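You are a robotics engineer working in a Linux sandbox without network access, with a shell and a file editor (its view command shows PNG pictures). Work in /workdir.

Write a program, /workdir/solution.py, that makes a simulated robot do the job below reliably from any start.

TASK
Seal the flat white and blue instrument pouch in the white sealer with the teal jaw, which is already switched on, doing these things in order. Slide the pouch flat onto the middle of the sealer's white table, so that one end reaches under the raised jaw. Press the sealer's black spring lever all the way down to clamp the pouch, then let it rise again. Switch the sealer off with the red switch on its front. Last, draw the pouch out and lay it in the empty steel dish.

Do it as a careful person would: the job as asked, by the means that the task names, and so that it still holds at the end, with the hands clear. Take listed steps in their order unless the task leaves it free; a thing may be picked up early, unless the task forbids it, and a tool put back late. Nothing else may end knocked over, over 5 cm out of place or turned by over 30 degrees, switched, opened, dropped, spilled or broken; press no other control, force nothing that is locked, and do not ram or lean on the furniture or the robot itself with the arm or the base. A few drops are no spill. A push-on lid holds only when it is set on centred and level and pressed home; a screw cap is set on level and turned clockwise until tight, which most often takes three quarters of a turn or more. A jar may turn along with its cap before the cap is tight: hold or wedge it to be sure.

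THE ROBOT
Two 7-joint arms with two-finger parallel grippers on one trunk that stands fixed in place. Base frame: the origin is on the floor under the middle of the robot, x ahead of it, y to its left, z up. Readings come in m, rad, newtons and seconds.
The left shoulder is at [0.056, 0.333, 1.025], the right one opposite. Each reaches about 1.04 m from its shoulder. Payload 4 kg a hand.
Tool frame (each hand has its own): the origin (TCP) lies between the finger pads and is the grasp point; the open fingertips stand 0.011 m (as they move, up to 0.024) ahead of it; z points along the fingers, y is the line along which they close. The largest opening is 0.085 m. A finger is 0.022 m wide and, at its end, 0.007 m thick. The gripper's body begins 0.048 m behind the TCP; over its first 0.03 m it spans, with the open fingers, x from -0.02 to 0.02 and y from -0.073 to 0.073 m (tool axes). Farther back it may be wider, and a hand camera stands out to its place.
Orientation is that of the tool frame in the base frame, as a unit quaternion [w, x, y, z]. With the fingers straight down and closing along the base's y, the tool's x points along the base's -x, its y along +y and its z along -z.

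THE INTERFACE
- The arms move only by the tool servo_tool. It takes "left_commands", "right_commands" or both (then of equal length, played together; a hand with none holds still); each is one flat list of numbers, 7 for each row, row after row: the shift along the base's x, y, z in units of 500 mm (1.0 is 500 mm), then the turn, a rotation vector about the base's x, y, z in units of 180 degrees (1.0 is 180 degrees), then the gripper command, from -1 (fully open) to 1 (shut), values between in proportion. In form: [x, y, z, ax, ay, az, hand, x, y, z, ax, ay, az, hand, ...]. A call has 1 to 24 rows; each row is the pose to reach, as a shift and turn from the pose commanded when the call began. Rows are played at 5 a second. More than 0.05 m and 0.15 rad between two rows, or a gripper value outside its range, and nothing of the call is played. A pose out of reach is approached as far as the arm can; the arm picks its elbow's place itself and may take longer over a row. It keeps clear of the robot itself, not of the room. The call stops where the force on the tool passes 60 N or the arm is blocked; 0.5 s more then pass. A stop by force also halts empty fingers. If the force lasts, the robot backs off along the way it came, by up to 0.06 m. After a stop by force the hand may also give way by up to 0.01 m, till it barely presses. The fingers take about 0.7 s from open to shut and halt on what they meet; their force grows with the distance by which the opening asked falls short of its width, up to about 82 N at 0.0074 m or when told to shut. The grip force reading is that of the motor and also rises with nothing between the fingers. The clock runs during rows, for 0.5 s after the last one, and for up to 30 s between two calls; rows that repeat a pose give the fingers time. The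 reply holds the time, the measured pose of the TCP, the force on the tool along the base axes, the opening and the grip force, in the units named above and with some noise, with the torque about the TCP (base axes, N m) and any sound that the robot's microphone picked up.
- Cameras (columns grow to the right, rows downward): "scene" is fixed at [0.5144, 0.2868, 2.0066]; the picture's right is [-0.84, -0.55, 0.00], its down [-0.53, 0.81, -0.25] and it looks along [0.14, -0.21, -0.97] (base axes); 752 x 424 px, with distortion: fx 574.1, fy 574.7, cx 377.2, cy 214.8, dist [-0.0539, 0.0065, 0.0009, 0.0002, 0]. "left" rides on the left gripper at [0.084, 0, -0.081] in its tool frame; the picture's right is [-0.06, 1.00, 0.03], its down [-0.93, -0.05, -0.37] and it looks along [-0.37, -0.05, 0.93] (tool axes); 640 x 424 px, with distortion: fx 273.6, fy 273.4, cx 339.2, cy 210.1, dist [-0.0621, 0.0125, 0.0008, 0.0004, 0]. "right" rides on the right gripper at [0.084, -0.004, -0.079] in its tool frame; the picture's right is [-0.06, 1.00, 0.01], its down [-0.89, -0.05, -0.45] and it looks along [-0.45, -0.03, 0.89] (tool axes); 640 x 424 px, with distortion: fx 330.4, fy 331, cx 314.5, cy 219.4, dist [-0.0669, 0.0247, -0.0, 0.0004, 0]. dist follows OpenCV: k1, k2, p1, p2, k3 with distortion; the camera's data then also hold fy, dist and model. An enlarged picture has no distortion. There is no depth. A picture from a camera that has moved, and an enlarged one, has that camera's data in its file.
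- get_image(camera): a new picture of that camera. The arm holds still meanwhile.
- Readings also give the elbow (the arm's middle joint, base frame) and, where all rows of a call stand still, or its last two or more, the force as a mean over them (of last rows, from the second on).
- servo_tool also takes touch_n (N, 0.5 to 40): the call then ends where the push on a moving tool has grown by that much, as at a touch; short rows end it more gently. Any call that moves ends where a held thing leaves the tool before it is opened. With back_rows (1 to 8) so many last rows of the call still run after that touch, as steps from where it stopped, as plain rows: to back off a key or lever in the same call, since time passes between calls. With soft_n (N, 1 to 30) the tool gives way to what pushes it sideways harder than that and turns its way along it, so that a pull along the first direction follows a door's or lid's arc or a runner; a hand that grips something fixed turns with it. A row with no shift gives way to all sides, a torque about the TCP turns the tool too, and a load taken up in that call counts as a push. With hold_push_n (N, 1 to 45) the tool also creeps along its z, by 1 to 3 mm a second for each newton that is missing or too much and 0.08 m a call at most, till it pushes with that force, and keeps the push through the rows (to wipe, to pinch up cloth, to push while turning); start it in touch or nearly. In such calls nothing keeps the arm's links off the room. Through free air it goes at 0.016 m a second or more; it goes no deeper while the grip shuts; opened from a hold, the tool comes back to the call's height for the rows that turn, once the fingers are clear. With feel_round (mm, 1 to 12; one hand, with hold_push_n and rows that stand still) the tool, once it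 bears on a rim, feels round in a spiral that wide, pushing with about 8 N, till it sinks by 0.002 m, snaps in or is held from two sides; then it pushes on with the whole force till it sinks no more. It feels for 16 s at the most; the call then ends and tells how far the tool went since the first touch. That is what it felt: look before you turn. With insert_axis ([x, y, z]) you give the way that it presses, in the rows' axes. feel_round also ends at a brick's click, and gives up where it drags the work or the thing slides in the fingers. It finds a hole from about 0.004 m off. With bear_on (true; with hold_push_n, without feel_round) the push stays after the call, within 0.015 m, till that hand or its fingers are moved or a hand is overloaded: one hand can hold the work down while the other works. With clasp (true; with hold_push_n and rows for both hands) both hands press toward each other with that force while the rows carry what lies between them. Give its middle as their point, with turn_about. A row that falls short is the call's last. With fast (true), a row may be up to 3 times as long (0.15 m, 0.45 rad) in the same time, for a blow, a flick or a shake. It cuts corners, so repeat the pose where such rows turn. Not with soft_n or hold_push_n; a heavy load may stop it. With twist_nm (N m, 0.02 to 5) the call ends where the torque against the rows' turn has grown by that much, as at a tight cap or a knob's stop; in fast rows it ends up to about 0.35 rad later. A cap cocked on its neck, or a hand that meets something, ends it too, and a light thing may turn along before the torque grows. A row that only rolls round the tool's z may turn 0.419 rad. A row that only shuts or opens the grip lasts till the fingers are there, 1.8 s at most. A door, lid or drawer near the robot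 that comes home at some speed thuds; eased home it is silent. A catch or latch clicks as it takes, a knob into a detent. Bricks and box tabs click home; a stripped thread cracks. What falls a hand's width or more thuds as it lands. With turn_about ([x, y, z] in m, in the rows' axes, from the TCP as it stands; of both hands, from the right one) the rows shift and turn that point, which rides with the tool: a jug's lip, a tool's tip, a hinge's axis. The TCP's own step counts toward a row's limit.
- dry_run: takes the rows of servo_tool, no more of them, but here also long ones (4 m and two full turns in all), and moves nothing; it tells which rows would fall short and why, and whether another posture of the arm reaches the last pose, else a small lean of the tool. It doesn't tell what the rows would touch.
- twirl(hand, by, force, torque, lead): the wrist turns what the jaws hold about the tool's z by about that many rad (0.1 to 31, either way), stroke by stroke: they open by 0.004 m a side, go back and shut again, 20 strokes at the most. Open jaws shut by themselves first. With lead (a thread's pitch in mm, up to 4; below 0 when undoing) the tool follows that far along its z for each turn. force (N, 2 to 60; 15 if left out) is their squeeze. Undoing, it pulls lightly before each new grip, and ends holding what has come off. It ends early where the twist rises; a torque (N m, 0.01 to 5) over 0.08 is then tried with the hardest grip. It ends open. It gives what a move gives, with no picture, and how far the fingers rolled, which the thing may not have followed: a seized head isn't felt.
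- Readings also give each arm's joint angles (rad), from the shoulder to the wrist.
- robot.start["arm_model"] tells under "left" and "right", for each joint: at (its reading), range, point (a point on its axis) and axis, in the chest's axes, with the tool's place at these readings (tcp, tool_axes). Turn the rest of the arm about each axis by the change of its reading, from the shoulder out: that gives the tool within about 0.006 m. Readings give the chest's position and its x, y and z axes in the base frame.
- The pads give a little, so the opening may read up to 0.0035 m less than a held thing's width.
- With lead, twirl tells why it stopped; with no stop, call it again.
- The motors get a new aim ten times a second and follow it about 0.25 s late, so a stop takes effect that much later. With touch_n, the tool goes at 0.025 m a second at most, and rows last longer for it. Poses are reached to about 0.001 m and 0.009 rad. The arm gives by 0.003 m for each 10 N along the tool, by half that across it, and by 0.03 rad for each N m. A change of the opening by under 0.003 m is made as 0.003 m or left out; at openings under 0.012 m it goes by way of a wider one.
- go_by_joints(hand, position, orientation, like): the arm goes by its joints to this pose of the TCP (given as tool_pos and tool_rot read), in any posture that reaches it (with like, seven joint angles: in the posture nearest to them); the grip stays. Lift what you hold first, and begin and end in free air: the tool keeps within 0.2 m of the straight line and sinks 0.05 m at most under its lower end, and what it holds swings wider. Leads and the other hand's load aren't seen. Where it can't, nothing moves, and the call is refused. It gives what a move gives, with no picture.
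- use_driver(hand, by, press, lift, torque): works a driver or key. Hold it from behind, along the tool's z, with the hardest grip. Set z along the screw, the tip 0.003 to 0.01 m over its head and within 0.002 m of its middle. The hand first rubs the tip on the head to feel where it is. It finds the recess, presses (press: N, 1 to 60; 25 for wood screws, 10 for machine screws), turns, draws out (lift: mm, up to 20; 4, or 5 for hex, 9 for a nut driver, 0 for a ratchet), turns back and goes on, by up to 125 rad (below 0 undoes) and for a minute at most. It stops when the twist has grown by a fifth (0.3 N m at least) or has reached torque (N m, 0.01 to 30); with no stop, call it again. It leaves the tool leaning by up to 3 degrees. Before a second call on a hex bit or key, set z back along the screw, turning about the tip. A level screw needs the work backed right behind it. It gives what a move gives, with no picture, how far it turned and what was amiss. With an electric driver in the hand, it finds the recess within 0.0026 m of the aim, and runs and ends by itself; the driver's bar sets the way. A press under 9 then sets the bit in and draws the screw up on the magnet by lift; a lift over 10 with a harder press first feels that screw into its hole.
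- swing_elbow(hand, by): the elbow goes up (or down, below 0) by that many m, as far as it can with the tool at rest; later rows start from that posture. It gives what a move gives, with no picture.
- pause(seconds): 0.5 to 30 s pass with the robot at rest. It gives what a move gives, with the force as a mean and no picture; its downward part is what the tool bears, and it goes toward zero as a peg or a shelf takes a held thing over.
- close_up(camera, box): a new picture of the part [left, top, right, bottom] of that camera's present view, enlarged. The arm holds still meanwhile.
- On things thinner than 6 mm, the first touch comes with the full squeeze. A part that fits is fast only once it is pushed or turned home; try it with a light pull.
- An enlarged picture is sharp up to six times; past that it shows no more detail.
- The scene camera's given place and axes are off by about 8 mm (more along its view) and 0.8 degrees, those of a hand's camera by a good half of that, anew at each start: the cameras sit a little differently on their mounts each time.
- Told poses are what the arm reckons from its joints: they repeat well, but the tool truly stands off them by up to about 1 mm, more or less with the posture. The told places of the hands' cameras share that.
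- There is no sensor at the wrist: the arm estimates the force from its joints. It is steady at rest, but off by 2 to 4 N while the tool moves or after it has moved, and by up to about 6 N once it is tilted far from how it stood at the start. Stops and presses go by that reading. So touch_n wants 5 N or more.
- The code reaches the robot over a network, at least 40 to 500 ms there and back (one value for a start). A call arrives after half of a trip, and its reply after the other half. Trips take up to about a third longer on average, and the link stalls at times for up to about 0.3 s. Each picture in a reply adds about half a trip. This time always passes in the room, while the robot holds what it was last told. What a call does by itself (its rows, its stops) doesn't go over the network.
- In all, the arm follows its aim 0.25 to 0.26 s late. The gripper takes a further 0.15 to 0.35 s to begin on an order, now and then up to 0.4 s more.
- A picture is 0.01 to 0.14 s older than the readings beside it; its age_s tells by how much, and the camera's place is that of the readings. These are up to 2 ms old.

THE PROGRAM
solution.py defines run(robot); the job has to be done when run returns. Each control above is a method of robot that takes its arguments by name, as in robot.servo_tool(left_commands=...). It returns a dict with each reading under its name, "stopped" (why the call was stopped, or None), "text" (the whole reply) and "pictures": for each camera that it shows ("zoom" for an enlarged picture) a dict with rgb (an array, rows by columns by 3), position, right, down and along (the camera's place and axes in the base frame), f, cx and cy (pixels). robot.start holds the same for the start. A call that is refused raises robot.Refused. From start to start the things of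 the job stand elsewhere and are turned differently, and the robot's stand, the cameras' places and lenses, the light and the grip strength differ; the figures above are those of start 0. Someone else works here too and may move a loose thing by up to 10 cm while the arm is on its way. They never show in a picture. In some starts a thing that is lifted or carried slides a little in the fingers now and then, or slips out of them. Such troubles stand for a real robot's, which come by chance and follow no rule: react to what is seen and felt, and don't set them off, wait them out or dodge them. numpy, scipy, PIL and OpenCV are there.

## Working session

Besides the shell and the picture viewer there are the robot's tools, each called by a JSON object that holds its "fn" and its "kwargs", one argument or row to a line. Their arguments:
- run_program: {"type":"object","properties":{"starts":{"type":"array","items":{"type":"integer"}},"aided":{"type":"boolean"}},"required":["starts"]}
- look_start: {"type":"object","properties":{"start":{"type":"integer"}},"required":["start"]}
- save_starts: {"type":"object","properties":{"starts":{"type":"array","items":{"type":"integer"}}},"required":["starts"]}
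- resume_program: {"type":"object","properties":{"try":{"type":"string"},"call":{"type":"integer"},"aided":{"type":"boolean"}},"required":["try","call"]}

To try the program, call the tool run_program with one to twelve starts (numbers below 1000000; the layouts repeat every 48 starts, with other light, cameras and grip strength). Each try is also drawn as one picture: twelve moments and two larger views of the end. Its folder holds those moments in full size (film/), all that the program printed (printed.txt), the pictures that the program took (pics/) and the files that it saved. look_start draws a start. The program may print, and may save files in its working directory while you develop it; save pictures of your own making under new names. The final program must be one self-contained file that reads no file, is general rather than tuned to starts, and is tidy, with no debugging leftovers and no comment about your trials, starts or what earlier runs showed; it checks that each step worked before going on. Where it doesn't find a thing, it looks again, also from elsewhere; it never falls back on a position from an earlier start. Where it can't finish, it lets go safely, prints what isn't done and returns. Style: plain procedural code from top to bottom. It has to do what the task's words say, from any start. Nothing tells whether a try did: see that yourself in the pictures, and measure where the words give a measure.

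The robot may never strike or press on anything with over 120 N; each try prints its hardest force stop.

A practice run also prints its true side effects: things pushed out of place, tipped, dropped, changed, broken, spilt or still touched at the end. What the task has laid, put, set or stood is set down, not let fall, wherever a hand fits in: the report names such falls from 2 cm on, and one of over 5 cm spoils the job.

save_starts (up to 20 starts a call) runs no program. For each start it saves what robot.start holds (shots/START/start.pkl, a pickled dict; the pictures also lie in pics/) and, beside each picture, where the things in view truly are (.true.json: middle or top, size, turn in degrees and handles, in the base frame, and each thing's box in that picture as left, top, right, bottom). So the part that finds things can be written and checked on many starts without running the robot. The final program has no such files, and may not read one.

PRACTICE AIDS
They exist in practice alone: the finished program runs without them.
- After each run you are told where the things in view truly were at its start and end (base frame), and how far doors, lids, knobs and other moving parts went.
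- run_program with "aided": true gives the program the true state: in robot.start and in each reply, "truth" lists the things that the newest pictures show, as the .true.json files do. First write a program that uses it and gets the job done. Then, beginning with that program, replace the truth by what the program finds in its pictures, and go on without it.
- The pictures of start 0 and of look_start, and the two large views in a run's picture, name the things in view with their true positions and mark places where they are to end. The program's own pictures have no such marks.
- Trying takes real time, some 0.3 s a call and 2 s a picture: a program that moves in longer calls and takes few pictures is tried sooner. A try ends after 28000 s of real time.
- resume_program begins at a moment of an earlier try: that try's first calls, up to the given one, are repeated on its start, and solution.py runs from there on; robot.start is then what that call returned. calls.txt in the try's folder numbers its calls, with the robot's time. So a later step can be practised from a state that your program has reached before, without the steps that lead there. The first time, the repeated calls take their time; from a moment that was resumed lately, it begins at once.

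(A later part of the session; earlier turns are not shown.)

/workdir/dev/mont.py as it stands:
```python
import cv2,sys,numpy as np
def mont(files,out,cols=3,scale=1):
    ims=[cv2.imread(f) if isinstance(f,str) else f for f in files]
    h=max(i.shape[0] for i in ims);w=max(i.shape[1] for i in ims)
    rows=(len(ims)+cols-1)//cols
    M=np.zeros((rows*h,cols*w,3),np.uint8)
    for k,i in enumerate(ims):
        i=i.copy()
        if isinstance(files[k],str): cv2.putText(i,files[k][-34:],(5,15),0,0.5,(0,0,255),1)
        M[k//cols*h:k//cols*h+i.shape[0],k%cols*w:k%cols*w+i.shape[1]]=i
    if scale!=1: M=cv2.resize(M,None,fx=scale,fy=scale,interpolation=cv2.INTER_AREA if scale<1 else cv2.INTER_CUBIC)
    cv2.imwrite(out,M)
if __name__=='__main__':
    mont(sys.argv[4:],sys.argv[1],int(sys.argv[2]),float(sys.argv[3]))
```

```bash
cd /workdir && sed -n 1,420p src/p3.py
```

```text
# ---------------------------------------------------------------- finding things

def look(job, camera):
    return corrected(job.robot.get_image(camera=camera)['pictures'][camera], job.mounts[camera])


def look_closely(job, camera, pic, point, radius=0.15):
    """An enlarged picture of what lies round a point."""
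    half = radius * pic['f'] / ((point - pic['position']) @ pic['along'])
    box = np.clip(project(pic, point) + [[-half], [half]], 0, pic['rgb'].shape[1::-1])
    reply = job.robot.close_up(camera=camera, box=box.astype(int).ravel().tolist())
    return corrected(reply['pictures']['zoom'], job.mounts[camera])


def recognise(pic, thing, near, doubt):
    """The place of a thing that lies within some distance of a guess, or None. The pouch may lean on something."""
    guess = search(pic, thing, near, (doubt, doubt))
    flat, share = measure(pic, thing, guess, size=0.03)
    if thing is POUCH and (share < 0.8 or abs(flat[4] - 1) > 0.08):
        leaning, better = measure(pic, thing, guess, height=0.03, tilt=0.4)
        if better > 0.85:
            return leaning[:5]
    return flat[:5] if share > 0.5 and abs(flat[4] - 1) < 0.12 else None


def find(job, thing, zones):
    """Looks for a thing with the scene camera and, if that doesn't show it, with the hands from several sides."""
    park(job)
    for camera, y in [('scene', None), ('left', 0.25), ('right', -0.05), ('right', -0.3), ('scene', None)]:
        if camera != 'scene':
            go(job, camera, (np.array([0.46, y, 1.15]), frame(0, 45 * DEG)))
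        pic = look(job, camera)
        for zone, extent in zones:
            place = search(pic, thing, zone, extent)
            if in_view(pic, project(pic, place[:3])):
                place = recognise(look_closely(job, camera, pic, place[:3]), thing, place, 0.02)
                if place is not None:
                    return place
    raise RuntimeError(f"the {thing['name']} was not found")


def counter_zone(job):
    return shifted(job.edge, 0.15), (0.17, 0.6)


def calibrate(job, hand, view):
    """Learns how a hand's camera sits, with the bare counter behind the fingers. Returns the picture."""
    best = 0.0, None, None
    for aside in (0, -0.04, 0.04):
        go(job, hand, (view[0] + [0, aside, 0], view[1]))
        pic = job.robot.get_image(camera=hand)['pictures'][hand]
        error, share = mount_error(pic, pose_of(job, hand), job.now[hand + '_opening'])
        if share > best[0]:
            best = share, error, pic
        if share > 0.9:
            break
    if best[0] < 0.55:
        raise RuntimeError(f'the {hand} camera does not show its fingers clearly')
    job.mounts[hand] = best[1]
    return corrected(best[2], best[1])


def sealer_view(sealer):
    return at(sealer, [-0.17, 0, 0.08]), frame(sealer[3], 33 * DEG)


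def survey(job):
    """Measures the sealer and the counter's front edge, and takes their height by touch."""
    rough = find(job, SEALER, [(np.array([0.8, 0, job.now['chest position'][2] - 0.115, 0, 1]), (0.3, 0.55))])
    rough[4] = 1
    guess = np.array([rough[0] - 0.37, 0.05, rough[2] - TABLE_HEIGHT, 0, 1])
    guess, _ = front_edge(look(job, 'scene'), guess, 0.15, 0.42, 25 * DEG)
    calibrate(job, 'right', (at(guess, [0.11, -0.05, 0.16]), frame(guess[3], 40 * DEG)))
    go(job, 'right', (at(guess, [0, -0.05, 0.19]), frame(guess[3], 62 * DEG)))
    edge_pic = look(job, 'right')

    pic = calibrate(job, 'left', sealer_view(rough))
    fits = [measure(pic, SEALER, shifted(rough, x, y), height=0.02) for x in (0, -0.02, 0.02) for y in (0, -0.02, 0.02)]
    sealer, share = max(fits, key=lambda found: found[1])
    if share < 0.7:
        raise RuntimeError('the sealer is not clear in the hand camera')
    spot = tips_on(at(sealer, [-0.05, 0, 0]), sealer[3], 50 * DEG, ASTRIDE)
    go(job, 'left', drawn_back(spot, 0, 0.04), ASTRIDE)
    touch(job, 'left', spot, ASTRIDE, 0.02)
    sealer[2] += pose_of(job, 'left')[0][2] - spot[0][2]
    move(job, 'left', [drawn_back(spot, 0, 0.04), sealer_view(sealer)])
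    sealer, share = measure(pic, SEALER, sealer[:5], size=0.03)
    guess[2] = sealer[2] - TABLE_HEIGHT * sealer[4]
    job.edge, contrast = front_edge(edge_pic, guess, 0.05, 0.25, 5 * DEG)
    job.sealer = sealer[:5]
    if share < 0.7 or contrast < 0.08:
        raise RuntimeError("the sealer or the counter's edge is not clear in the hand cameras")


# ---------------------------------------------------------------- sliding the pouch

def on_table(job, place):
    return bool((np.abs(within(job.sealer, place[:3])[:2]) < TABLE_HALF).all())


def over_dish(job, place):
    return bool((np.abs(within(job.dish, place[:3])[:2]) < DISH_HALF).all())


def grounded(job, place):
    """A place at the height of the sealer's table or of the counter, whichever lies under it."""
    return np.r_[place[:2], job.sealer[2] if on_table(job, place) else job.edge[2], place[3:]]


def matched(goal, pouch):
    """A goal with the pouch's scale, and with the one of its two headings that is nearer to the pouch's."""
    return np.r_[facing(goal, pouch[3])[:4], pouch[4]]


def crowding(job, places):
    """By how much the pouch at each place comes too near to the dish, the sealer and the counter's edge."""
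    ahead, left = np.mgrid[-1:1:7j, -1:1:3j].reshape(2, -1) * POUCH_HALF[:, None]
    cos, sin = np.cos(places[..., 3:4]), np.sin(places[..., 3:4])
    points = places[..., None, :3] + np.stack([cos * ahead - sin * left, sin * ahead + cos * left, 0 * cos * left], -1)
    total = np.maximum(0, 0.09 - within(job.edge, places[..., :3])[..., 0])
    for thing, half in ((job.dish, DISH_HALF), (job.sealer, TABLE_HALF)):
        total = total + np.maximum(0, 0.025 - (np.abs(within(thing, points)[..., :2]) - half).max(-1).min(-1))
    return total


def next_stop(job, pouch, goal):
    """Where the next stroke ends, on the best of many two-legged routes over the counter."""
    chance = np.random.default_rng(0)
    bends = pouch + chance.random((400, 1)) * (goal - pouch) + chance.normal(size=(400, 5)) * [0.07, 0.07, 0, 0, 0]
    bends = np.vstack([goal, bends[apart(pouch, bends) > 0.03]])
    cost = sum(apart(a, b) * (1 + 100 * crowding(job, np.linspace(a, b, 8)).mean(0))
               for a, b in ((pouch, bends), (bends, goal)))
    cost[1:] += 0.05
    bend = bends[cost.argmin()]
    return pouch + (bend - pouch) / (1 + int(apart(pouch, bend) / 0.16))


def stroke(pouch, target, dip, turn):
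    """Above the pouch, on it all the way to a little past the target, as the arm gives, and above that.

    The pouch turns with the fingers only while it slides, so an upright hand zigzags where the way is too short
    for the turn. A hand that is turned across the pouch reaches behind the blister.
    """
    way = np.linalg.norm((target - pouch)[:2])
    target = target + (target - pouch) * [1, 1, 0, 0, 0] * 0.004 / max(way, 0.002)
    lacking = 0.2 * abs(target[3] - pouch[3]) - way if dip > 85 * DEG else 0
    sways = [0] + [0.012, -0.012] * round(lacking / 0.045) + [0]
    places = [shifted(place, left=sway, turn=turn) for place, sway in zip(np.linspace(pouch, target, len(sways)), sways)]
    poses = [tips_on(at(place, [0.027 * abs(np.sin(turn)), 0, 0.003]), place[3], dip, ASTRIDE) for place in places]
    back = 0.07 + 0.07 * np.cos(dip)
    return [drawn_back(poses[0], back)] + poses + [drawn_back(poses[-1], back)]


def ready_stroke(job, pouch, target):
    """Brings an open hand above the pouch, upright where it reaches so. Returns the hand, its dip and its turn."""
    along, foremost = [wrap(pouch[3], period) - pouch[3] for period in (np.pi, np.pi / 2)]
    if on_table(job, target):
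        styles = [(35 * DEG, along)]
    else:
        styles = [(90 * DEG, 0), (55 * DEG, along if over_dish(job, target) else foremost), (55 * DEG, foremost)]
    hands = ('left', 'right') if pouch[1] > -0.05 else ('right', 'left')
    hand, path, style = engage(job, [(hand, stroke(pouch, target, *style), style) for style in styles for hand in hands])
    move(job, hand, path[:1], opening=WIDE)
    return hand, style


def drag(job, hand, path, push):
    """Sets two fingertips astride the blister, where they wedge, and runs a stroke while pressing so many newtons."""
    push = max(2.0, push + job.now[hand + '_ft_force'][2])
    touch(job, hand, path[1], ASTRIDE, 0.014)
    rise = pose_of(job, hand)[0][2] - path[1][0][2]
    servo(job, hand, [drawn_back(pose, 0, rise) for pose in path[1:2] + path[1:-1]], step=0.006,
          hold_push_n=push, insert_axis=[0, 0, -1])
    servo(job, hand, [drawn_back(pose_of(job, hand), 0, 0.022)])


def slide(job, goal, distance, angle):
    """Slides the pouch in strokes till it is seen within a distance and an angle of a place."""
    for _ in range(16):
        pouch, job.pouch = job.pouch, None
        goal = matched(goal, pouch)
        target = goal if on_table(job, goal) else grounded(job, next_stop(job, pouch, goal))
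        hand, style = ready_stroke(job, pouch, target)
        seen = recognise(look(job, hand), POUCH, grounded(job, pouch), 0.13)
        if seen is None:
            raise RuntimeError('the pouch is not where it was')
        job.pouch = facing(seen, pouch[3])
        if close(job.pouch, goal, distance, angle):
            return
        if close(job.pouch, pouch, 0.035, 20 * DEG):
            drag(job, hand, stroke(job.pouch, target, *style), 7)
            job.pouch = target
    raise RuntimeError('the pouch does not slide to its place')


def table_station(job, turn=0.0):
    """Where the pouch lies on the sealer's table with its near end overhanging."""
    return shifted(shifted(job.sealer, -TABLE_HALF[0] - 0.035, turn=turn), POUCH_HALF[0])


def counter_station(job):
    """Where the pouch overhangs the counter's front edge, with room behind it to turn."""
    spots = np.array([[shifted(job.edge, 0.1, y - job.edge[1], turn=turn) for turn in np.arange(0, 3.1, 0.4)]
                      for y in np.arange(0.06, 0.3, 0.02)])
    station = shifted(spots[(crowding(job, spots).max(1) + 0.1 * spots[:, 0, 1]).argmin(), 0], -0.065)
    station[3] = np.clip(3 * (station[1] - 0.1), job.edge[3], 0.5)
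    return station


def bring_to_edge(job):
    """Slides the pouch till its near end overhangs the front of what it lies on."""
    if on_table(job, job.pouch):
        station = table_station(job, np.clip(wrap(job.pouch[3] - job.sealer[3], np.pi), -0.4, 0.4))
    else:
        station = counter_station(job)
        job.pouch = facing(job.pouch, -60 * DEG)
        if not close(job.pouch, station, 0.03, 15 * DEG):
            slide(job, shifted(station, 0.065), 0.025, 20 * DEG)
    slide(job, station, 0.007, 12 * DEG)
    job.pouch = facing(job.pouch, station[3])


def locate_pouch(job):
    if job.pouch is None:
        job.pouch = grounded(job, find(job, POUCH, [counter_zone(job), (shifted(job.sealer, -0.04), (0.07, 0.11))]))
    job.pouch = facing(job.pouch, job.sealer[3])


# ---------------------------------------------------------------- carrying the pouch

def propped(place, slope, dip, opening, side, depth=0.017, lift=0.0):
    """Pose in which the lower finger props up the near end of a pouch whose far end stays where it lies."""
    near = at(place, POUCH_HALF[0] * np.array([1 - 2 * np.cos(slope), 0, 2 * np.sin(slope)])) + lift * UP
    return (near + frame(place[3], dip).apply([opening / 2, 0, depth - tip_lead(opening)]),
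            frame(place[3], dip, side * 90 * DEG))


def scoop(place, side):
    """From above and behind an overhanging end to under it, and up till the pouch lies along the fingers."""
    return ([propped(shifted(place, back), 0, SHALLOW, AJAR, side, lift=lift)
             for back, lift in ((-0.05, 0.1), (-0.035, -0.006), (0, -0.006))]
            + [propped(place, slope * DEG, SHALLOW, AJAR, side) for slope in (0, 7.5, 15)])


def carry(job, source, target, slope, side):
    """From a grip at one place to above another, with the pouch's far end just higher than the sealer's table."""
    first, middle = source.copy(), (source + target) / 2
    first[:3] = at(job.edge, np.maximum(within(job.edge, first[:3]), [0.08, -np.inf, -np.inf]))
    middle[:3] = at(job.edge, np.minimum(within(job.edge, middle[:3]), [0.13, np.inf, np.inf]))
    return [propped(place, dip, dip, 0, side, lift=job.sealer[2] + 0.012 - place[2])
            for place, dip in ((first, SHALLOW), (middle, (SHALLOW + slope) / 2), (target, slope))]


def lowering(place, side):
    """Stands the far end against the dish's wall, lets the near end down on the lower finger, and draws that out."""
    return ([propped(shifted(place, ahead), STEEP, STEEP, 0, side, lift=0.003) for ahead in (-0.012, 0.002)]
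            + [propped(shifted(place, 0.002), slope * DEG, STEEP, LOOSE, side, depth) for slope, depth in
               ((44, 0.014), (34, 0.013), (24, 0.012), (14, 0.012), (8, 0.008), (8, -0.02))])


def take(job, hand, side):
    """Takes the pouch's overhanging end by its faces."""
    path, job.pouch = scoop(job.pouch, side), None
    move(job, hand, path[:2], opening=AJAR, step=0.03)
    if not servo(job, hand, path[2:], step=0.01, touch_n=10):
        grip(job, hand, 0)
        if job.now[hand + '_opening'] > 0.0003:
            job.held = SimpleNamespace(hand=hand, scoop=path, way=path[-1:])
            return
        grip(job, hand, AJAR)
        servo(job, hand, path[:1:-1], step=0.01)
    servo(job, hand, path[1::-1])
    raise RuntimeError('the fingers missed the pouch')


def convey(job, path, step):
    """Carries the pouch along a path, and makes sure at each pose that it is still between the fingers."""
    for pose in path:
        move(job, job.held.hand, [pose], step=step)
        job.held.way.append(pose)
        if job.now[job.held.hand + '_opening'] < 0.0003:
            job.held = None
            raise RuntimeError('the pouch slipped out of the fingers')


def release(job, way_out):
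    hand, job.held = job.held.hand, None
    grip(job, hand, AJAR)
    servo(job, hand, way_out, step=0.012)


def transfer(job, target):
    """Carries the pouch from one place where it overhangs to another."""
    source, target = job.pouch, matched(target, job.pouch)
    hand, _, side = engage(job, [(hand, scoop(source, side) + carry(job, source, target, SHALLOW, side)
                                  + scoop(target, side)[::-1], side) for hand in ('right', 'left') for side in (1, -1)])
    take(job, hand, side)
    convey(job, carry(job, source, target, SHALLOW, side), 0.025)
    convey(job, [propped(target, SHALLOW, SHALLOW, 0, side, lift=0.002)], 0.01)
    release(job, scoop(target, side)[::-1])
    job.pouch = target


def dish_floor(job, heading):
    return np.r_[facing(shifted(job.dish, up=DISH_FLOOR), heading)[:4], job.pouch_scale]


def ways_to_dish(job):
    """Choices (hand, path, target, side) for taking the pouch into the dish, the camera turned toward the robot."""
    choices = []
    for hand in ('right', 'left'):
        for heading in facing(job.dish, -25 * DEG)[3] + np.array([0, np.pi, -np.pi]):
            target = dish_floor(job, heading)
            choices += [(hand, scoop(job.pouch, side) + carry(job, job.pouch, target, STEEP, side) + lowering(target, side),
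                         target, side) for side in (1, -1) if -135 * DEG < side * heading < 30 * DEG]
    return choices


def aim_at_dish(job, target, side):
    """Looks at the dish from above it, pouch in hand, till two looks in a row agree. Returns the pouch's place."""
    misses = [(-0.03, 0), (0, 0.03), (0, -0.03)]
    for _ in range(6):
        dish = recognise(look(job, job.held.hand), DISH, job.dish, 0.13)
        if dish is None and not misses:
            break
        if dish is None:
            spot = shifted(target, *misses.pop(0))
        else:
            job.dish = dish
            before, target = target, dish_floor(job, target[3])
            spot = target
            if close(target, before, 0.004, 2 * DEG):
                return target
        convey(job, carry(job, spot, spot, STEEP, side)[-1:], 0.02)
    raise RuntimeError('the dish is not clear in the hand camera')


def let_down(job, path):
    hand = job.held.hand
    if not in_reach(job, hand, path):
        raise RuntimeError('the arm does not reach into the dish')
    convey(job, [drawn_back(path[0], 0, 0.018)], 0.01)
    servo(job, hand, path[:2], step=0.004, touch_n=6)
    grip(job, hand, 0.024)
    job.held = None
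    servo(job, hand, path[2:3] * 3, LOOSE, step=0.006)
    servo(job, hand, path[3:], step=0.006, touch_n=12)
    servo(job, hand, [drawn_back(pose_of(job, hand), 0.03), drawn_back(pose_of(job, hand), 0.03, 0.07)], step=0.02)


def see_into_dish(job):
    """Finds the dish and the pouch on it. Returns whether the pouch lies flat on the dish's floor."""
    view = job.dish[:3] + [-0.05, 0, 0.12], frame(0, 65 * DEG)
    hand, _ = engage(job, [(hand, [view]) for hand in ('right', 'left')])
    move(job, hand, [view], opening=WIDE)
    pic, job.pouch = look(job, hand), None
    dish, clear = max((measure(pic, DISH, guess) for guess in (job.dish, search(pic, DISH, job.dish, (0.13, 0.13)))),
                      key=lambda found: found[1])
    if clear > 0.5:
        job.dish = dish[:5]
    guess = search(pic, POUCH, shifted(dish_floor(job, 0), up=0.005), (0.1, 0.1))
    pouch, share = measure(look_closely(job, hand, pic, guess[:3], 0.12), POUCH,
                           measure(pic, POUCH, guess, height=0.02)[0][:5], height=0.02, tilt=0.2)
    if share < 0.6 or not over_dish(job, pouch):
        raise RuntimeError('the pouch is not in the dish')
    job.pouch = facing(pouch[:5], -60 * DEG)
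    sides = within(job.dish, tilted(pouch, np.vstack([np.eye(3), -np.eye(3)]) * np.r_[POUCH_HALF, 0]))
    print('sides', (sides[[0, 3, 1, 4], 2] * 1000).round(), (sides[2, :2] * 1000).round(), round(clear, 2))
    return clear > 0.5 and (np.abs(sides) < np.r_[DISH_HALF + 0.002, (DISH_FLOOR + DISH_RIM) / 2]).all()


def stand_clear(job):
    """Takes a pouch that is still held back to where it lay, or else straight down, and parks both hands."""
    with suppress(job.robot.Refused):
        if job.held:
            hand, way_out = job.held.hand, job.held.scoop[::-1]
            if servo(job, hand, job.held.way[::-1], step=0.02) or servo(job, hand, way_out[:1]):
                servo(job, hand, [drawn_back(pose_of(job, hand), 0, -0.1)], step=0.005, touch_n=8)
                way_out = [drawn_back(pose_of(job, hand), 0.04, -0.02)]
            release(job, way_out)
        park(job)


# ---------------------------------------------------------------- the steps

def insert_pouch(job):
    """Sets the pouch square on the front of the sealer's table and slides it to the middle, one end under the jaw."""
    job.dish = find(job, DISH, [counter_zone(job)])
    locate_pouch(job)
    if not (on_table(job, job.pouch) and close(job.pouch, job.sealer, np.inf, 6 * DEG)):
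        bring_to_edge(job)
        transfer(job, table_station(job))
    slide(job, job.sealer, 0.005, 6 * DEG)


def lever_pose(sealer, angle):
    """The shut fingers lying across the lever's bar."""
    rotation = frame(sealer[3], 30 * DEG)
    return at(sealer, LEVER_PIVOT + Rot.from_euler('y', -angle).apply(LEVER_ARM)) + rotation.apply([0.022, 0, 0]), rotation


def lever_angle(job):
    position, rotation = pose_of(job, 'left')
    arm = within(job.sealer, position - rotation.apply([0.022, 0, 0])) - LEVER_PIVOT
    return np.arctan2(arm[2], arm[0]) - np.arctan2(LEVER_ARM[2], LEVER_ARM[0])


def press_lever(job):
    """Presses the lever down till more force takes it no farther, and lets it rise under the fingers."""
    arc = [lever_pose(job.sealer, angle) for angle in np.linspace(-8 * DEG, LEVER_TRAVEL - 3 * DEG, 5)]
    approach = [sealer_view(job.sealer), lever_pose(shifted(job.sealer, -0.1), -8 * DEG), arc[0]]
    engage(job, [('left', approach + arc)])
    move(job, 'left', approach, opening=0)
    for pose in arc[1:]:
        servo(job, 'left', [pose] * 2, step=0.008)
    deepest, home = lever_angle(job), False
    for push in range(int(np.clip(job.now['left_ft_force'][2] + 7, 10, 35)), 46, 5):
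        servo(job, 'left', [pose_of(job, 'left')] * 10, hold_push_n=push, insert_axis=[0, 0, -1])
        print('lever', push, round(deepest / DEG, 1), round(lever_angle(job) / DEG, 1), job.now.get('heard'), (job.now['stopped'] or '')[:50])
        home = deepest > LEVER_TRAVEL - 3 * DEG and lever_angle(job) < deepest + 0.5 * DEG
```

```bash
cd /workdir && sed -n 421,1000p src/p3.py
```

```text
        deepest = max(deepest, lever_angle(job))
        if home or deepest > LEVER_TRAVEL + 6 * DEG:
            break
    for pose in arc[-2::-1]:
        servo(job, 'left', [pose], step=0.008)
    move(job, 'left', approach[::-1])
    if not home:
        raise RuntimeError('the lever did not come to its stop')


def seal_pouch(job):
    insert_pouch(job)
    press_lever(job)
    pouch, job.pouch = job.pouch, None
    hand, _ = ready_stroke(job, pouch, pouch)
    job.pouch = recognise(look(job, hand), POUCH, pouch, 0.13)
    if job.pouch is None or not close(job.pouch, job.sealer, 0.012, 10 * DEG):
        raise RuntimeError('the pouch did not stay under the jaw')
    job.pouch_scale = job.pouch[4]


def see_rocker(job):
    """Where across the sealer's front the red rocker is, and how tall it looks from above: less once it is off."""
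    move(job, 'left', [(at(job.sealer, ROCKER + [-0.052, 0, 0.032]), frame(job.sealer[3], 30 * DEG))], opening=0)
    pic = look(job, 'left')
    y, z = np.meshgrid(np.arange(-0.02, 0.02, 0.0005), np.arange(-0.025, 0.04, 0.0005))
    red = sample(shade(pic, 'red'), project(pic, at(job.sealer, ROCKER + np.stack([0 * y, y, z], -1))))
    rocker = red > max(0.4, 0.4 * red.max())
    if rocker.sum() < 300:
        raise RuntimeError('the red switch is not in sight')
    print('rocker', y[rocker].mean().round(4), np.percentile(z[rocker], [1, 99]), red.max())
    return y[rocker].mean(), np.ptp(np.percentile(z[rocker], [1, 99]))


def switch_off(job):
    """Pushes the rocker's lower half in with a corner of the shut fingers, no harder than it takes."""
    rotation = frame(job.sealer[3], 55 * DEG)

    def push(aside):
        return [(at(job.sealer, ROCKER + [ahead, aside, up]) - rotation.apply([0.011, 0, tip_lead(0)]), rotation)
                for ahead, up in ((-0.014, -0.007), (-0.003, -0.007), (0.002, -0.009), (0.018, -0.011))]

    engage(job, [('left', [sealer_view(job.sealer)] + push(0))])
    move(job, 'left', [sealer_view(job.sealer)], opening=0)
    aside, _ = see_rocker(job)
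    for force in (8, 16, 28, 40):
        move(job, 'left', push(aside)[:1], step=0.02)
        servo(job, 'left', push(aside), step=0.002, touch_n=force)
        move(job, 'left', push(aside)[:1], step=0.02)
        aside, height = see_rocker(job)
        if height < 0.03:
            move(job, 'left', [sealer_view(job.sealer)])
            return
    raise RuntimeError('the switch did not go over')


def lay_in_dish(job):
    """Draws the pouch out from under the jaw, lays it in the dish, and nudges it in if it rests on the rim."""
    locate_pouch(job)
    if not over_dish(job, job.pouch):
        bring_to_edge(job)
        job.dish = find(job, DISH, [counter_zone(job)])
        try:
            hand, _, target, side = engage(job, ways_to_dish(job))
        except RuntimeError:
            transfer(job, counter_station(job))
            bring_to_edge(job)
            hand, _, target, side = engage(job, ways_to_dish(job))
        way = carry(job, job.pouch, target, STEEP, side)
        take(job, hand, side)
        convey(job, way, 0.025)
        let_down(job, lowering(aim_at_dish(job, target, side), side))
    for _ in range(6):
        if see_into_dish(job):
            return
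        target = matched(np.r_[job.dish[:2], job.pouch[2], job.dish[3:]], job.pouch)
        hand, style = ready_stroke(job, job.pouch, target)
        drag(job, hand, stroke(job.pouch, target, *style), 4)
    raise RuntimeError("the pouch still rests on the dish's rim")


def attempt(job, step):
    """Runs a step till it has checked out, standing clear after each mishap. Returns whether it did."""
    for _ in range(6):
        try:
            step(job)
            return True
        except (RuntimeError, job.robot.Refused) as trouble:
            print(f'{step.__name__}: {trouble}')
            stand_clear(job)
    return False


def run(robot):
    arms = {hand: {key: np.array(value, float) for key, value in
                   dict(robot.start['arm_model'][hand], chest=robot.start['chest position']).items()} for hand in PARKED}
    job = SimpleNamespace(robot=robot, now=robot.start, arms=arms, opening=dict.fromkeys(PARKED, WIDE),
                          mounts=dict.fromkeys(['left', 'right', 'scene'], np.zeros(6)), pouch=None, held=None)
    steps = [(survey, 'measuring the sealer'), (seal_pouch, 'sealing the pouch'),
             (switch_off, 'switching the sealer off'), (lay_in_dish, 'laying the pouch in the dish')]
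    while steps and attempt(job, steps[0][0]):
        steps.pop(0)
    stand_clear(job)
    if steps:
        print('Not done:', ', '.join(name for _, name in steps))
```

View /workdir/start0/pics/000_scene.png

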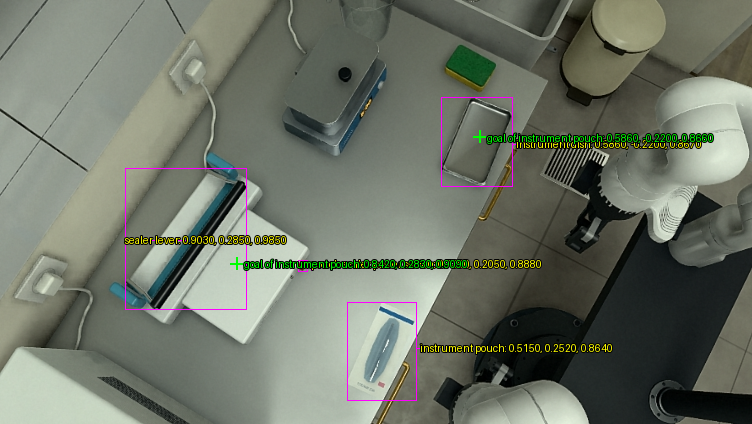

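```bash
cd /workdir && ls; ls runs | tail -30; ls shots | head -60 | tr '\n' ' '; ls dev; cat dev/lg.sh; cat dev/strokes.py; cat dev/m8.py | head -80
```

```text
dev
pics
runs
shots
solution.py
src
start0
view
010_start0
010_start1
010_start13
010_start21
010_start31
010_start4
010_start6
010_start9
011_start0
011_start1
011_start31
011_start6
012_start1
013_start1
014_start0
014_start1
014_start3
014_start6
015_start0
016_start6
017_start0
018_start0
019_start0
020_start1
020_start2
020_start31
020_start4
020_start5
020_start7
021_start5
0 1 10 11 12 13 14 15 16 17 18 19 2 20 21 22 23 24 25 26 27 28 29 3 30 31 32 33 34 35 4 5 6 7 8 9 aid0.py
aid1.py
base.py
cam.py
f1.py
kin.py
lay.py
lg.sh
m1.py
m10.py
m11.py
m12.py
m2.py
m3.py
m4.py
m5.py
m6.py
m7.py
m8.py
m9.py
mont.py
pk.py
rl.py
strokes.py
summ.py
t1.py
vision.py
# usage: lg.sh run from to
awk -v a=$2 -v b=$3 '/^[0-9]/{n=$1} n>=a && n<=b' /workdir/runs/$1/log.txt | sed -E 's/ q \[[^]]*\]//; s/^([0-9]+) [a-z_\/]*\/([a-z_]+) /\1 \2 /; s/tilt 0.0 0.0 //; s/, / /g; s/stopped in row ([0-9]+) of ([0-9]+)/stop \1:\2/; s/ ser / /' | tr -s ' ' | cut -c1-${4:-150}
import sys,re,numpy as np
for r in sys.argv[1:]:
    L=open(f'/workdir/runs/{r}/log.txt').read().split('\n'); print('==',r)
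    for i,l in enumerate(L):
        if 'slide/look' in l: print(l.split()[0],'look',re.search(r'P (\[.*?\] \S+ \d+)',l).group(1))
        if 'slide/drag ser' in l and ('touch' in L[i-1] or 'touch' in L[i-2]) and 'drag ser' not in L[i-1]:
            print('      ->',re.search(r'\[.*?\] F \[.*?\] o \S+ \S+',l).group(0), L[i+1].split('] ',1)[1] if 'TRUE' in L[i+1] else '')
import pickle,cam,sys
from multiprocessing import Pool
for p in ('p1','p2','p3'): exec(open(f'/workdir/src/{p}.py').read())
def best(arm,path):
    seeds = np.random.default_rng(0).uniform(*arm['range'].T, (150, 7)) * [0.5, 0.5, 0.5, 1, 1, 1, 1]
    joints = wrap(solve(arm, seeds, path[0], 30)[0])
    return max(-0.99,ease(arm, joints, path).max())
def setup(s):
    st=pickle.load(open(f'/workdir/shots/{s}/start.pkl','rb')); T=cam.truth(s)
    arms = {hand: {key: np.array(value, float) for key, value in dict(st['arm_model'][hand], chest=st['chest position']).items()} for hand in PARKED}
    t=T['sealer table']; S=np.array(t['top']+[(t['yaw']+90)*DEG,1]); d=T['instrument dish']
    D=np.array(d['centre'][:2]+[S[2]-.05,d['yaw']*DEG,1])
    return SimpleNamespace(arms=arms,sealer=S,dish=facing(D,-25*DEG),edge=np.array([S[0]-.36,.05,S[2]-.05,0,1]))
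def one(s):
    job=setup(s); S=job.sealer; P=front_of_table(job,0)
    out='%2d S %.2f %.2f %3.0f D %.2f %.2f %4.0f |'%(s,S[0],S[1],S[3]/DEG,job.dish[0],job.dish[1],job.dish[3]/DEG)
    for hand in ('right','left'):
        for side in (1,-1):
            path=scoop(P,side); out+=' %s%+d pick %5.2f'%(hand[0],side,best(job.arms[hand],[(PARKED[hand],upright(path[0][1]))]+path))
            e=[]
            for turn in (0,np.pi,-np.pi):
                tg=shifted(job.dish,up=DISH_FLOOR,turn=turn)
                if abs(tg[3])<135*DEG and (side==1 and tg[3]<30*DEG or side==-1 and tg[3]>-30*DEG):
                    path=scoop(P,side)+carry(job,P,tg,STEEP,side)+lowering(tg,side)
                    e.append(best(job.arms[hand],[(PARKED[hand],upright(path[0][1]))]+path))
            out+=' %5.2f |'%max(e+[-.99])
    return out
if __name__=='__main__':
    with Pool(4) as p: print('\n'.join(p.map(one,range(36))))
```

```bash
cd /workdir && cat src/x1.py; echo ------; cat src/x2.py; cat runs/021_start5/printed.txt | cut -c1-200 | head -70; cat dev/lay.py; cat dev/cam.py
```

```text
def mkjob(robot, s=0):
    import pickle
    now = robot.pause(seconds=0.5)
    st = {'arm_model': {'left': {'at': [-0.92118, 0.37856, -1.67395, 1.35769, 0.38781, 1.80589, 2.47627], 'range': [[-3.05433, 3.05433], [-2.19911, 2.19911], [-3.05433, 3.05433], [0.03491, 2.53073], [-3.05433, 3.05433], [-2.04204, 2.04204], [-3.05433, 3.05433]], 'point': [[0.06, 0.33, -0.1284], [0.0557, 0.3333, 0.0], [0.0977, 0.399, 0.1955], [0.1406, 0.4566, 0.3933], [0.2959, 0.3272, 0.4444], [0.3768, 0.2635, 0.4691], [0.3769, 0.2633, 0.3017]], 'axis': [[0.0, 0.0, -1.0], [-0.7963, 0.6049, 0.0], [0.2235, 0.2943, 0.9292], [0.6411, 0.6737, -0.3676], [0.7648, -0.6003, 0.2337], [0.6174, 0.7867, 0.0002], [0.0007, -0.0003, -1.0]],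 'slides': [False, False, False, False, False, False, False], 'tcp': [0.377, 0.2632, 0.1596], 'tool_axes': [[-1.0, 0.0001, -0.0007], [0.0001, 1.0, -0.0003], [0.0007, -0.0003, -1.0]]}, 'right': {'at': [0.64071, 0.22777, -0.07278, 1.15401, 0.01658, 1.75982, 2.43281], 'range': [[-3.05433, 3.05433], [-2.19911, 2.19911], [-3.05433, 3.05433], [0.03491, 2.53073], [-3.05433, 3.05433], [-2.04204, 2.04204], [-3.05433, 3.05433]], 'point': [[0.06, -0.33, -0.1284], [0.0632, -0.3343, 0.0], [0.1051, -0.311, 0.2049], [0.139, -0.2778, 0.41], [0.2903, -0.1398, 0.4494], [0.3692, -0.0719, 0.4693], [0.3691, -0.0717, 0.3019]], 'axis': [[0.0, 0.0, 1.0], [-0.5978, 0.8016, 0.0], [-0.181, -0.135, -0.9742], [-0.653, 0.7572, 0.0164], [-0.7457, -0.639, -0.1884], [-0.6507, 0.7593, 0.0001], [-0.0003, -0.0004, 1.0]], 'slides': [False, False, False, False, False, False, False], 'tcp': [0.3692, -0.0717, 0.1598], 'tool_axes': [[-1.0, 0.0003, -0.0003], [0.0003, 1.0, 0.0004], [0.0003, 0.0004, -1.0]]}}, 'chest position': [0.0001, 0.0001, 1.0248]}
    job = SimpleNamespace(robot=robot, now=now, opening={h: (now[h + '_opening'] if now[h + '_opening'] > .003 else 0) for h in PARKED},
                          mounts=dict.fromkeys(['left', 'right', 'scene'], np.zeros(6)), pouch=None, holder=None)
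    job.opening = {h: min(v, WIDE) for h, v in job.opening.items()}
    if 'arm_model' in st:
        job.arms = {hand: {key: np.array(value, float) for key, value in dict(st['arm_model'][hand], chest=st['chest position']).items()} for hand in PARKED}
    robot.get_image(camera='scene')
    t = _TR['sealer table']; job.sealer = np.array(t['top'] + [(t['yaw'] + 90) * DEG, 1])
    return job
def tp(z, h=0):
    t = _TR['instrument pouch']; return facing(np.array(t['centre'][:2] + [z, (t['yaw'] + 90) * DEG, 1]), h)
def td(h=0):
    t = _TR['instrument dish']; return facing(np.array(t['centre'][:2] + [t['foot_top_z'][0], t['yaw'] * DEG, 1]), h)
def state(job, h, tag, hd):
    t = _TR['instrument pouch']; D = td(hd); c = within(D, np.array(t['centre'])); p, R = pose_of(job, h)
    print(tag, 'centre', (c * 1000).round(), 'tilt', t['tilt'], 'far %.0f' % (1000 * (c[0] + .085 * np.cos(t['tilt'] * DEG) - .0045 * np.sin(t['tilt'] * DEG))), 'foot %.0f' % (1000 * (t['foot_top_z'][0] - D[2])), 'dish', D[:2], job.now[h + '_ft_force'])
def _run(robot):
    job = mkjob(robot); h = 'left'
    def S():
        t = _TR['sealer table']; return np.array(t['top'] + [(t['yaw'] + 90) * DEG, 1])
    sw = lambda: _TR['pouch sealer power switch']
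    def P(piv, a, u, dip):
        R = frame(piv[3], dip * DEG); return at(piv, [a, 0, u]) - R.apply([0.011, 0, tip_lead(0)]), R
    for z0, slope, dip in [(-.0105, 0, 60), (-.007, 0, 60), (-.0125, 0, 60), (-.009, .5, 60), (-.0145, 0, 60), (-.0145, 0, 70)]:
        piv = np.r_[sw()['pivot'], S()[3:]]
        move(job, h, [P(piv, -.018, z0, dip)] * 2, step=.01); F0 = np.array(job.now['left_ft_force']); out = []
        for a in np.arange(-.006, .018, .002):
            servo(job, h, [P(piv, a, z0, dip)] * 2, step=.004) if a < -.005 else servo(job, h, [(pose_of(job, h)[0] + at(piv, [.002, 0, -.002 * slope]) - piv[:3], pose_of(job, h)[1])] * 2)
            out.append('%.0f/%.0f' % (-(np.array(job.now['left_ft_force']) - F0)[0], sw()['now']) + ('c' if job.now.get('heard') else ''))
            if sw()['now'] < -10: break
        move(job, h, [P(piv, -.02, z0, dip)], step=.01)
        print(z0, slope, dip, *out, 'after', sw()['now'], np.round(np.array(sw()['pivot']) - piv[:3], 3)[0])
        piv = np.r_[sw()['pivot'], S()[3:]]
        move(job, h, [P(piv, -.018, .0095, 60)], step=.01)
        for d in (.008, .013, .018):
            if sw()['now'] < 10:
                servo(job, h, [P(piv, -.005, .0095, 60), P(piv, d, .013, 60)], step=.003); move(job, h, [P(piv, -.02, .0095, 60)], step=.01)
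------

def mkjob(robot, s=0):
    import pickle
    now = robot.pause(seconds=0.5)
    st = {'arm_model': {'left': {'at': [-0.92118, 0.37856, -1.67395, 1.35769, 0.38781, 1.80589, 2.47627], 'range': [[-3.05433, 3.05433], [-2.19911, 2.19911], [-3.05433, 3.05433], [0.03491, 2.53073], [-3.05433, 3.05433], [-2.04204, 2.04204], [-3.05433, 3.05433]], 'point': [[0.06, 0.33, -0.1284], [0.0557, 0.3333, 0.0], [0.0977, 0.399, 0.1955], [0.1406, 0.4566, 0.3933], [0.2959, 0.3272, 0.4444], [0.3768, 0.2635, 0.4691], [0.3769, 0.2633, 0.3017]], 'axis': [[0.0, 0.0, -1.0], [-0.7963, 0.6049, 0.0], [0.2235, 0.2943, 0.9292], [0.6411, 0.6737, -0.3676], [0.7648, -0.6003, 0.2337], [0.6174, 0.7867, 0.0002], [0.0007, -0.0003, -1.0]], 'slides': [False, False, False, False, False, False, False], 'tcp': [0.377, 0.2632, 0.1596], 'tool_axes': [[-1.0, 0.0001, -0.0007], [0.0001, 1.0, -0.0003], [0.0007, -0.0003, -1.0]]}, 'right': {'at': [0.64071, 0.22777, -0.07278, 1.15401, 0.01658, 1.75982, 2.43281], 'range': [[-3.05433, 3.05433], [-2.19911, 2.19911], [-3.05433, 3.05433], [0.03491, 2.53073], [-3.05433, 3.05433], [-2.04204, 2.04204], [-3.05433, 3.05433]], 'point': [[0.06, -0.33, -0.1284], [0.0632, -0.3343, 0.0], [0.1051, -0.311, 0.2049], [0.139, -0.2778, 0.41], [0.2903, -0.1398, 0.4494], [0.3692, -0.0719, 0.4693], [0.3691, -0.0717, 0.3019]], 'axis': [[0.0, 0.0, 1.0], [-0.5978, 0.8016, 0.0], [-0.181, -0.135, -0.9742], [-0.653, 0.7572, 0.0164], [-0.7457, -0.639, -0.1884], [-0.6507, 0.7593, 0.0001], [-0.0003, -0.0004, 1.0]], 'slides': [False, False, False, False, False, False, False], 'tcp': [0.3692, -0.0717, 0.1598], 'tool_axes': [[-1.0, 0.0003, -0.0003], [0.0003, 1.0, 0.0004], [0.0003, 0.0004, -1.0]]}}, 'chest position': [0.0001, 0.0001, 1.0248]}
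    job = SimpleNamespace(robot=robot, now=now, opening={h: (now[h + '_opening'] if now[h + '_opening'] > .003 else 0) for h in PARKED},
                          mounts=dict.fromkeys(['left', 'right', 'scene'], np.zeros(6)), pouch=None, holder=None)
    job.opening = {h: min(v, WIDE) for h, v in job.opening.items()}
    if 'arm_model' in st:
        job.arms = {hand: {key: np.array(value, float) for key, value in dict(st['arm_model'][hand], chest=st['chest position']).items()} for hand in PARKED}
    robot.get_image(camera='scene')
    t = _TR['sealer table']; job.sealer = np.array(t['top'] + [(t['yaw'] + 90) * DEG, 1])
    return job
def tp(z, h=0):
    t = _TR['instrument pouch']; return facing(np.array(t['centre'][:2] + [z, (t['yaw'] + 90) * DEG, 1]), h)
def td(h=0):
    t = _TR['instrument dish']; return facing(np.array(t['centre'][:2] + [t['foot_top_z'][0], t['yaw'] * DEG, 1]), h)
def state(job, h, tag, hd):
    t = _TR['instrument pouch']; D = td(hd); c = within(D, np.array(t['centre'])); p, R = pose_of(job, h)
    print(tag, 'centre', (c * 1000).round(), 'tilt', t['tilt'], 'far %.0f' % (1000 * (c[0] + .085 * np.cos(t['tilt'] * DEG) - .0045 * np.sin(t['tilt'] * DEG))), 'foot %.0f' % (1000 * (t['foot_top_z'][0] - D[2])), 'dish', D[:2], job.now[h + '_ft_force'])
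def st2(job, h, tag, hd):
    t = _TR['instrument pouch']; D = td(hd); c = within(D, np.array(t['centre']))
    print(tag, (c * 1000).round(), 'turn %.0f' % (wrap(tp(0)[3] - D[3], np.pi) / DEG), 'tilt', t['tilt'], 'dish', D[:2], round(D[3] / DEG), job.now[h + '_ft_force'])
def _run(robot):
    job = mkjob(robot); h = 'left'; hd = -80 * DEG
    place = shifted(td(hd), *OFF[:2], up=DISH_FLOOR + OFF[3], turn=OFF[2] * DEG)
    path = lowering(place, 1)
    servo(job, h, path[:2], step=0.008, touch_n=6); st2(job, h, 'stand', hd)
    grip(job, h, 0.024)
    servo(job, h, path[2:3] * 3, opening=LOOSE, step=0.006)
    servo(job, h, path[3:], step=0.007); servo(job, h, [drawn_back(path[-1], 0.02, 0.08)]); st2(job, h, 'laid', hd)
    h = 'right'
    for mode in MODES:
        D = td(hd); P = tp(_TR['instrument pouch']['centre'][2] - .0045, hd); T = np.r_[D[:2], P[2], D[3], 1]
        way = (T - P) * [1, 1, 0, 0, 0]; T = T + way / max(np.linalg.norm(way), .001) * .006
        s = -.052 * np.sign(within(P, T[:3])[0]) if mode == 'taper' else 0
        w = .024 if s else ASTRIDE
        a, b = [tips_on(at(X, [s, 0, .003]), X[3], 90 * DEG, w) for X in (P, T)]
        engage(job, [(h, [drawn_back(a, .04), a, b])]); servo(job, h, [drawn_back(a, .04)], w); F0 = job.now[h + '_ft_force'][2]
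        touch(job, h, a, w, .012); rise = pose_of(job, h)[0][2] - a[0][2]; st2(job, h, ' touch %.1f' % (rise * 1000), hd)
        if mode == 'press':
            servo(job, h, [drawn_back(a, -0, rise), drawn_back(b, 0, rise)], step=.004, hold_push_n=max(1, F0 + 4), insert_axis=[0, 0, -1])
        else:
            servo(job, h, [drawn_back(a, 0, rise + .002), drawn_back(b, 0, rise + .002)], step=.004)
        st2(job, h, ' ' + mode, hd)
        servo(job, h, [drawn_back(b, .04)])
        if _TR['instrument pouch']['centre'][2] - D[2] < .0105: break
    st2(job, h, 'end', hd)
-0.0105 0 60 3/12 6/11 9/11 5/-12c after -12.0 0.0
-0.007 0 60 0/12 6/12 8/12 11/12 15/11 18/11 17/11 17/11 19/11 18/11 18/11 18/11 after 12.0 0.011
-0.0125 0 60 4/12 6/11 9/11 5/-12c after -12.0 0.0
-0.009 0.5 60 4/12 8/12 12/11 7/-12c after -12.0 0.0
-0.0145 0 60 2/12 7/12 9/11 10/11 13/11 11/11 12/11 13/11 14/11 12/11 12/11 13/11 after 11.9 0.01
-0.0145 0 70 2/12 4/12 6/11 11/11 5/-12c after -12.0 0.0
from vision import *
import cam,pickle
from mont import mont
ims=[]
for s in range(36):
    st=pickle.load(open(f'/workdir/shots/{s}/start.pkl','rb')); pic=st['pictures']['scene']
    im=cam.ortho(pic,np.array([0,0,0.86]),np.array([0,-1.,0]),np.array([-1.,0,0]),(-0.65,0.6),(-1.1,-0.35),0.004)[:,:,::-1].copy()
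    cv2.putText(im,str(s)+' '+str(pic['position'].round(2).tolist()),(5,180),0,0.5,(0,255,255),1)
    ims.append(im)
mont(ims,'/workdir/view/a.png',6)
import cv2, json, numpy as np, glob
def load(path):
    c=json.load(open(path.replace('.png','.json')))
    c={k:(np.array(v,float) if isinstance(v,list) else v) for k,v in c.items()}
    c['rgb']=cv2.imread(path)[:,:,::-1].copy()
    return c
def project(c,P):
    P=np.asarray(P,float); d=P-c['position']
    z=d@c['along']; x=d@c['right']/z; y=d@c['down']/z
    k1,k2,p1,p2,k3=c.get('dist',np.zeros(5)); r=x*x+y*y; s=1+k1*r+k2*r*r+k3*r**3
    return np.stack([c['cx']+c['f']*(x*s+2*p1*x*y+p2*(r+2*x*x)), c['cy']+c.get('fy',c['f'])*(y*s+p1*(r+2*y*y)+2*p2*x*y)],-1)
def ortho(c,o,u,v,a,b,res):
    A,B=np.meshgrid(np.arange(a[0],a[1],res),np.arange(b[0],b[1],res))
    px=project(c,o+A[...,None]*u+B[...,None]*v).astype(np.float32)
    return cv2.remap(c['rgb'],px[...,0],px[...,1],cv2.INTER_CUBIC)
def grid(im,a,b,res,step=0.01):
    im=im[:,:,::-1].copy()
    for k in range(int(np.ceil(a[0]/step)),int(a[1]/step)+1):
        x=int(round((k*step-a[0])/res)); im[::6,min(x,im.shape[1]-1)]=(0,0,255) if k%5==0 else (0,160,0)
        if k%2==0: cv2.putText(im,str(int(round(k*step*1000))),(x-8,12),0,0.35,(0,0,255),1)
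    for k in range(int(np.ceil(b[0]/step)),int(b[1]/step)+1):
        y=int(round((k*step-b[0])/res)); im[min(y,im.shape[0]-1),::6]=(0,0,255) if k%5==0 else (0,160,0)
        if k%2==0: cv2.putText(im,str(int(round(k*step*1000))),(0,y+4),0,0.35,(0,0,255),1)
    return im
def truth(s):
    T={}
    for f in glob.glob(f'/workdir/shots/{s}/pics/*.true.json'):
        for t in json.load(open(f))['things']: T[t['name']]=t
    return T
```

```bash
cd /workdir && ls runs/020_start31 runs/020_start31/film; grep -n "DRY\|REFUSED" runs/020_start31/log.txt | cut -c1-260 | head; for s in 1 2 4 5; do grep -v lever runs/020_start$s/printed.txt; done
```

```text
runs/020_start31:
calls.txt
film
film.png
log.txt
pics
pics.jsonl
printed.txt
solution.py

runs/020_start31/film:
00_0s.png
01_17s.png
02_38s.png
03_57s.png
04_82s.png
05_104s.png
06_134s.png
07_176s.png
08_229s.png
09_304s.png
10_361s.png
11_427s.png
46:31 seal_pouch/insert_pouch/bring_to_edge/slide/ready_stroke/engage/by_joints go_by_joints REFUSED it found no way there; nothing moved
88:60 seal_pouch/insert_pouch/transfer/engage/by_joints go_by_joints REFUSED it found no way there; nothing moved
90:62 seal_pouch/insert_pouch/transfer/engage/in_reach DRY right hand would fall short: row 9, 10, 15 (row 9: the arm would meet the other arm; short by 0.054 m and 0.017 rad; no clear posture reaches the last pose from here; it does with the tool turned by [
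91:62 seal_pouch/insert_pouch/transfer/engage/by_joints go_by_joints REFUSED it found no way there; nothing moved
92:62 seal_pouch/insert_pouch/transfer/engage/by_joints go_by_joints REFUSED it found no way there; nothing moved
94:64 seal_pouch/insert_pouch/transfer/engage/in_reach DRY right hand would fall short: row 9, 10, 11, 15 (row 9: the arm would meet the other arm; short by 0.059 m and 0.017 rad; no clear posture reaches the last pose from here; it does with the tool turned 
105:74 seal_pouch/insert_pouch/transfer/engage/in_reach DRY right hand would fall short: row 9, 10, 15 (row 9: the arm would meet the other arm; short by 0.053 m and 0.017 rad; no clear posture reaches the last pose from here; it does with the tool turned by [
107:76 seal_pouch/insert_pouch/transfer/engage/in_reach DRY right hand would fall short: row 9, 10, 15 (row 9: the arm would meet the other arm; short by 0.051 m and 0.017 rad; no clear posture reaches the last pose from here; it does with the tool turned by [
109:78 seal_pouch/insert_pouch/transfer/engage/in_reach DRY right hand would fall short: row 9, 10, 15 (row 9: the arm would meet the other arm; short by 0.053 m and 0.017 rad; no clear posture reaches the last pose from here; it does with the tool turned by [
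111:80 seal_pouch/insert_pouch/transfer/engage/in_reach DRY right hand would fall short: row 9, 10, 15 (row 9: the arm would meet the other arm; short by 0.053 m and 0.017 rad; no clear posture reaches the last pose from here; it does with the tool turned by [
rocker 0.0011 [-0.0125  0.0235] 1.8477844
rocker 0.0012 [-0.012   0.0235] 1.8558313
rocker -0.002 [-0.004   0.0295] 1.8368223
rocker -0.0037 [0.0075 0.03  ] 1.7163486
sides [8. 4. 6. 6.] [-2.  2.] 0.82
seal_pouch: the pouch is not where it was
rocker -0.0009 [-0.0115  0.023 ] 1.5865606
rocker -0.0008 [-0.0115  0.023 ] 1.5970805
rocker -0.0031 [-0.004  0.028] 1.6220062
rocker -0.0054 [0.009 0.031] 1.4802604
sides [6. 1. 3. 3.] [-1.  8.] 0.91
rocker -0.0005 [-0.0105  0.0265] 1.9939544
rocker -0.0006 [-0.011  0.026] 1.9893079
rocker -0.0005 [-0.0015  0.023 ] 1.8446113
sides [9. 6. 8. 7.] [-1. -1.] 0.89
rocker -0.0002 [-0.014   0.0225] 2.053426
rocker 0.0003 [-0.013185  0.023   ] 2.0775082
rocker 0.0007 [-0.013   0.0235] 2.038924
rocker -0.0033 [0.001 0.025] 1.9432462
sides [3. 7. 5. 5.] [-1. -5.] 0.98
```

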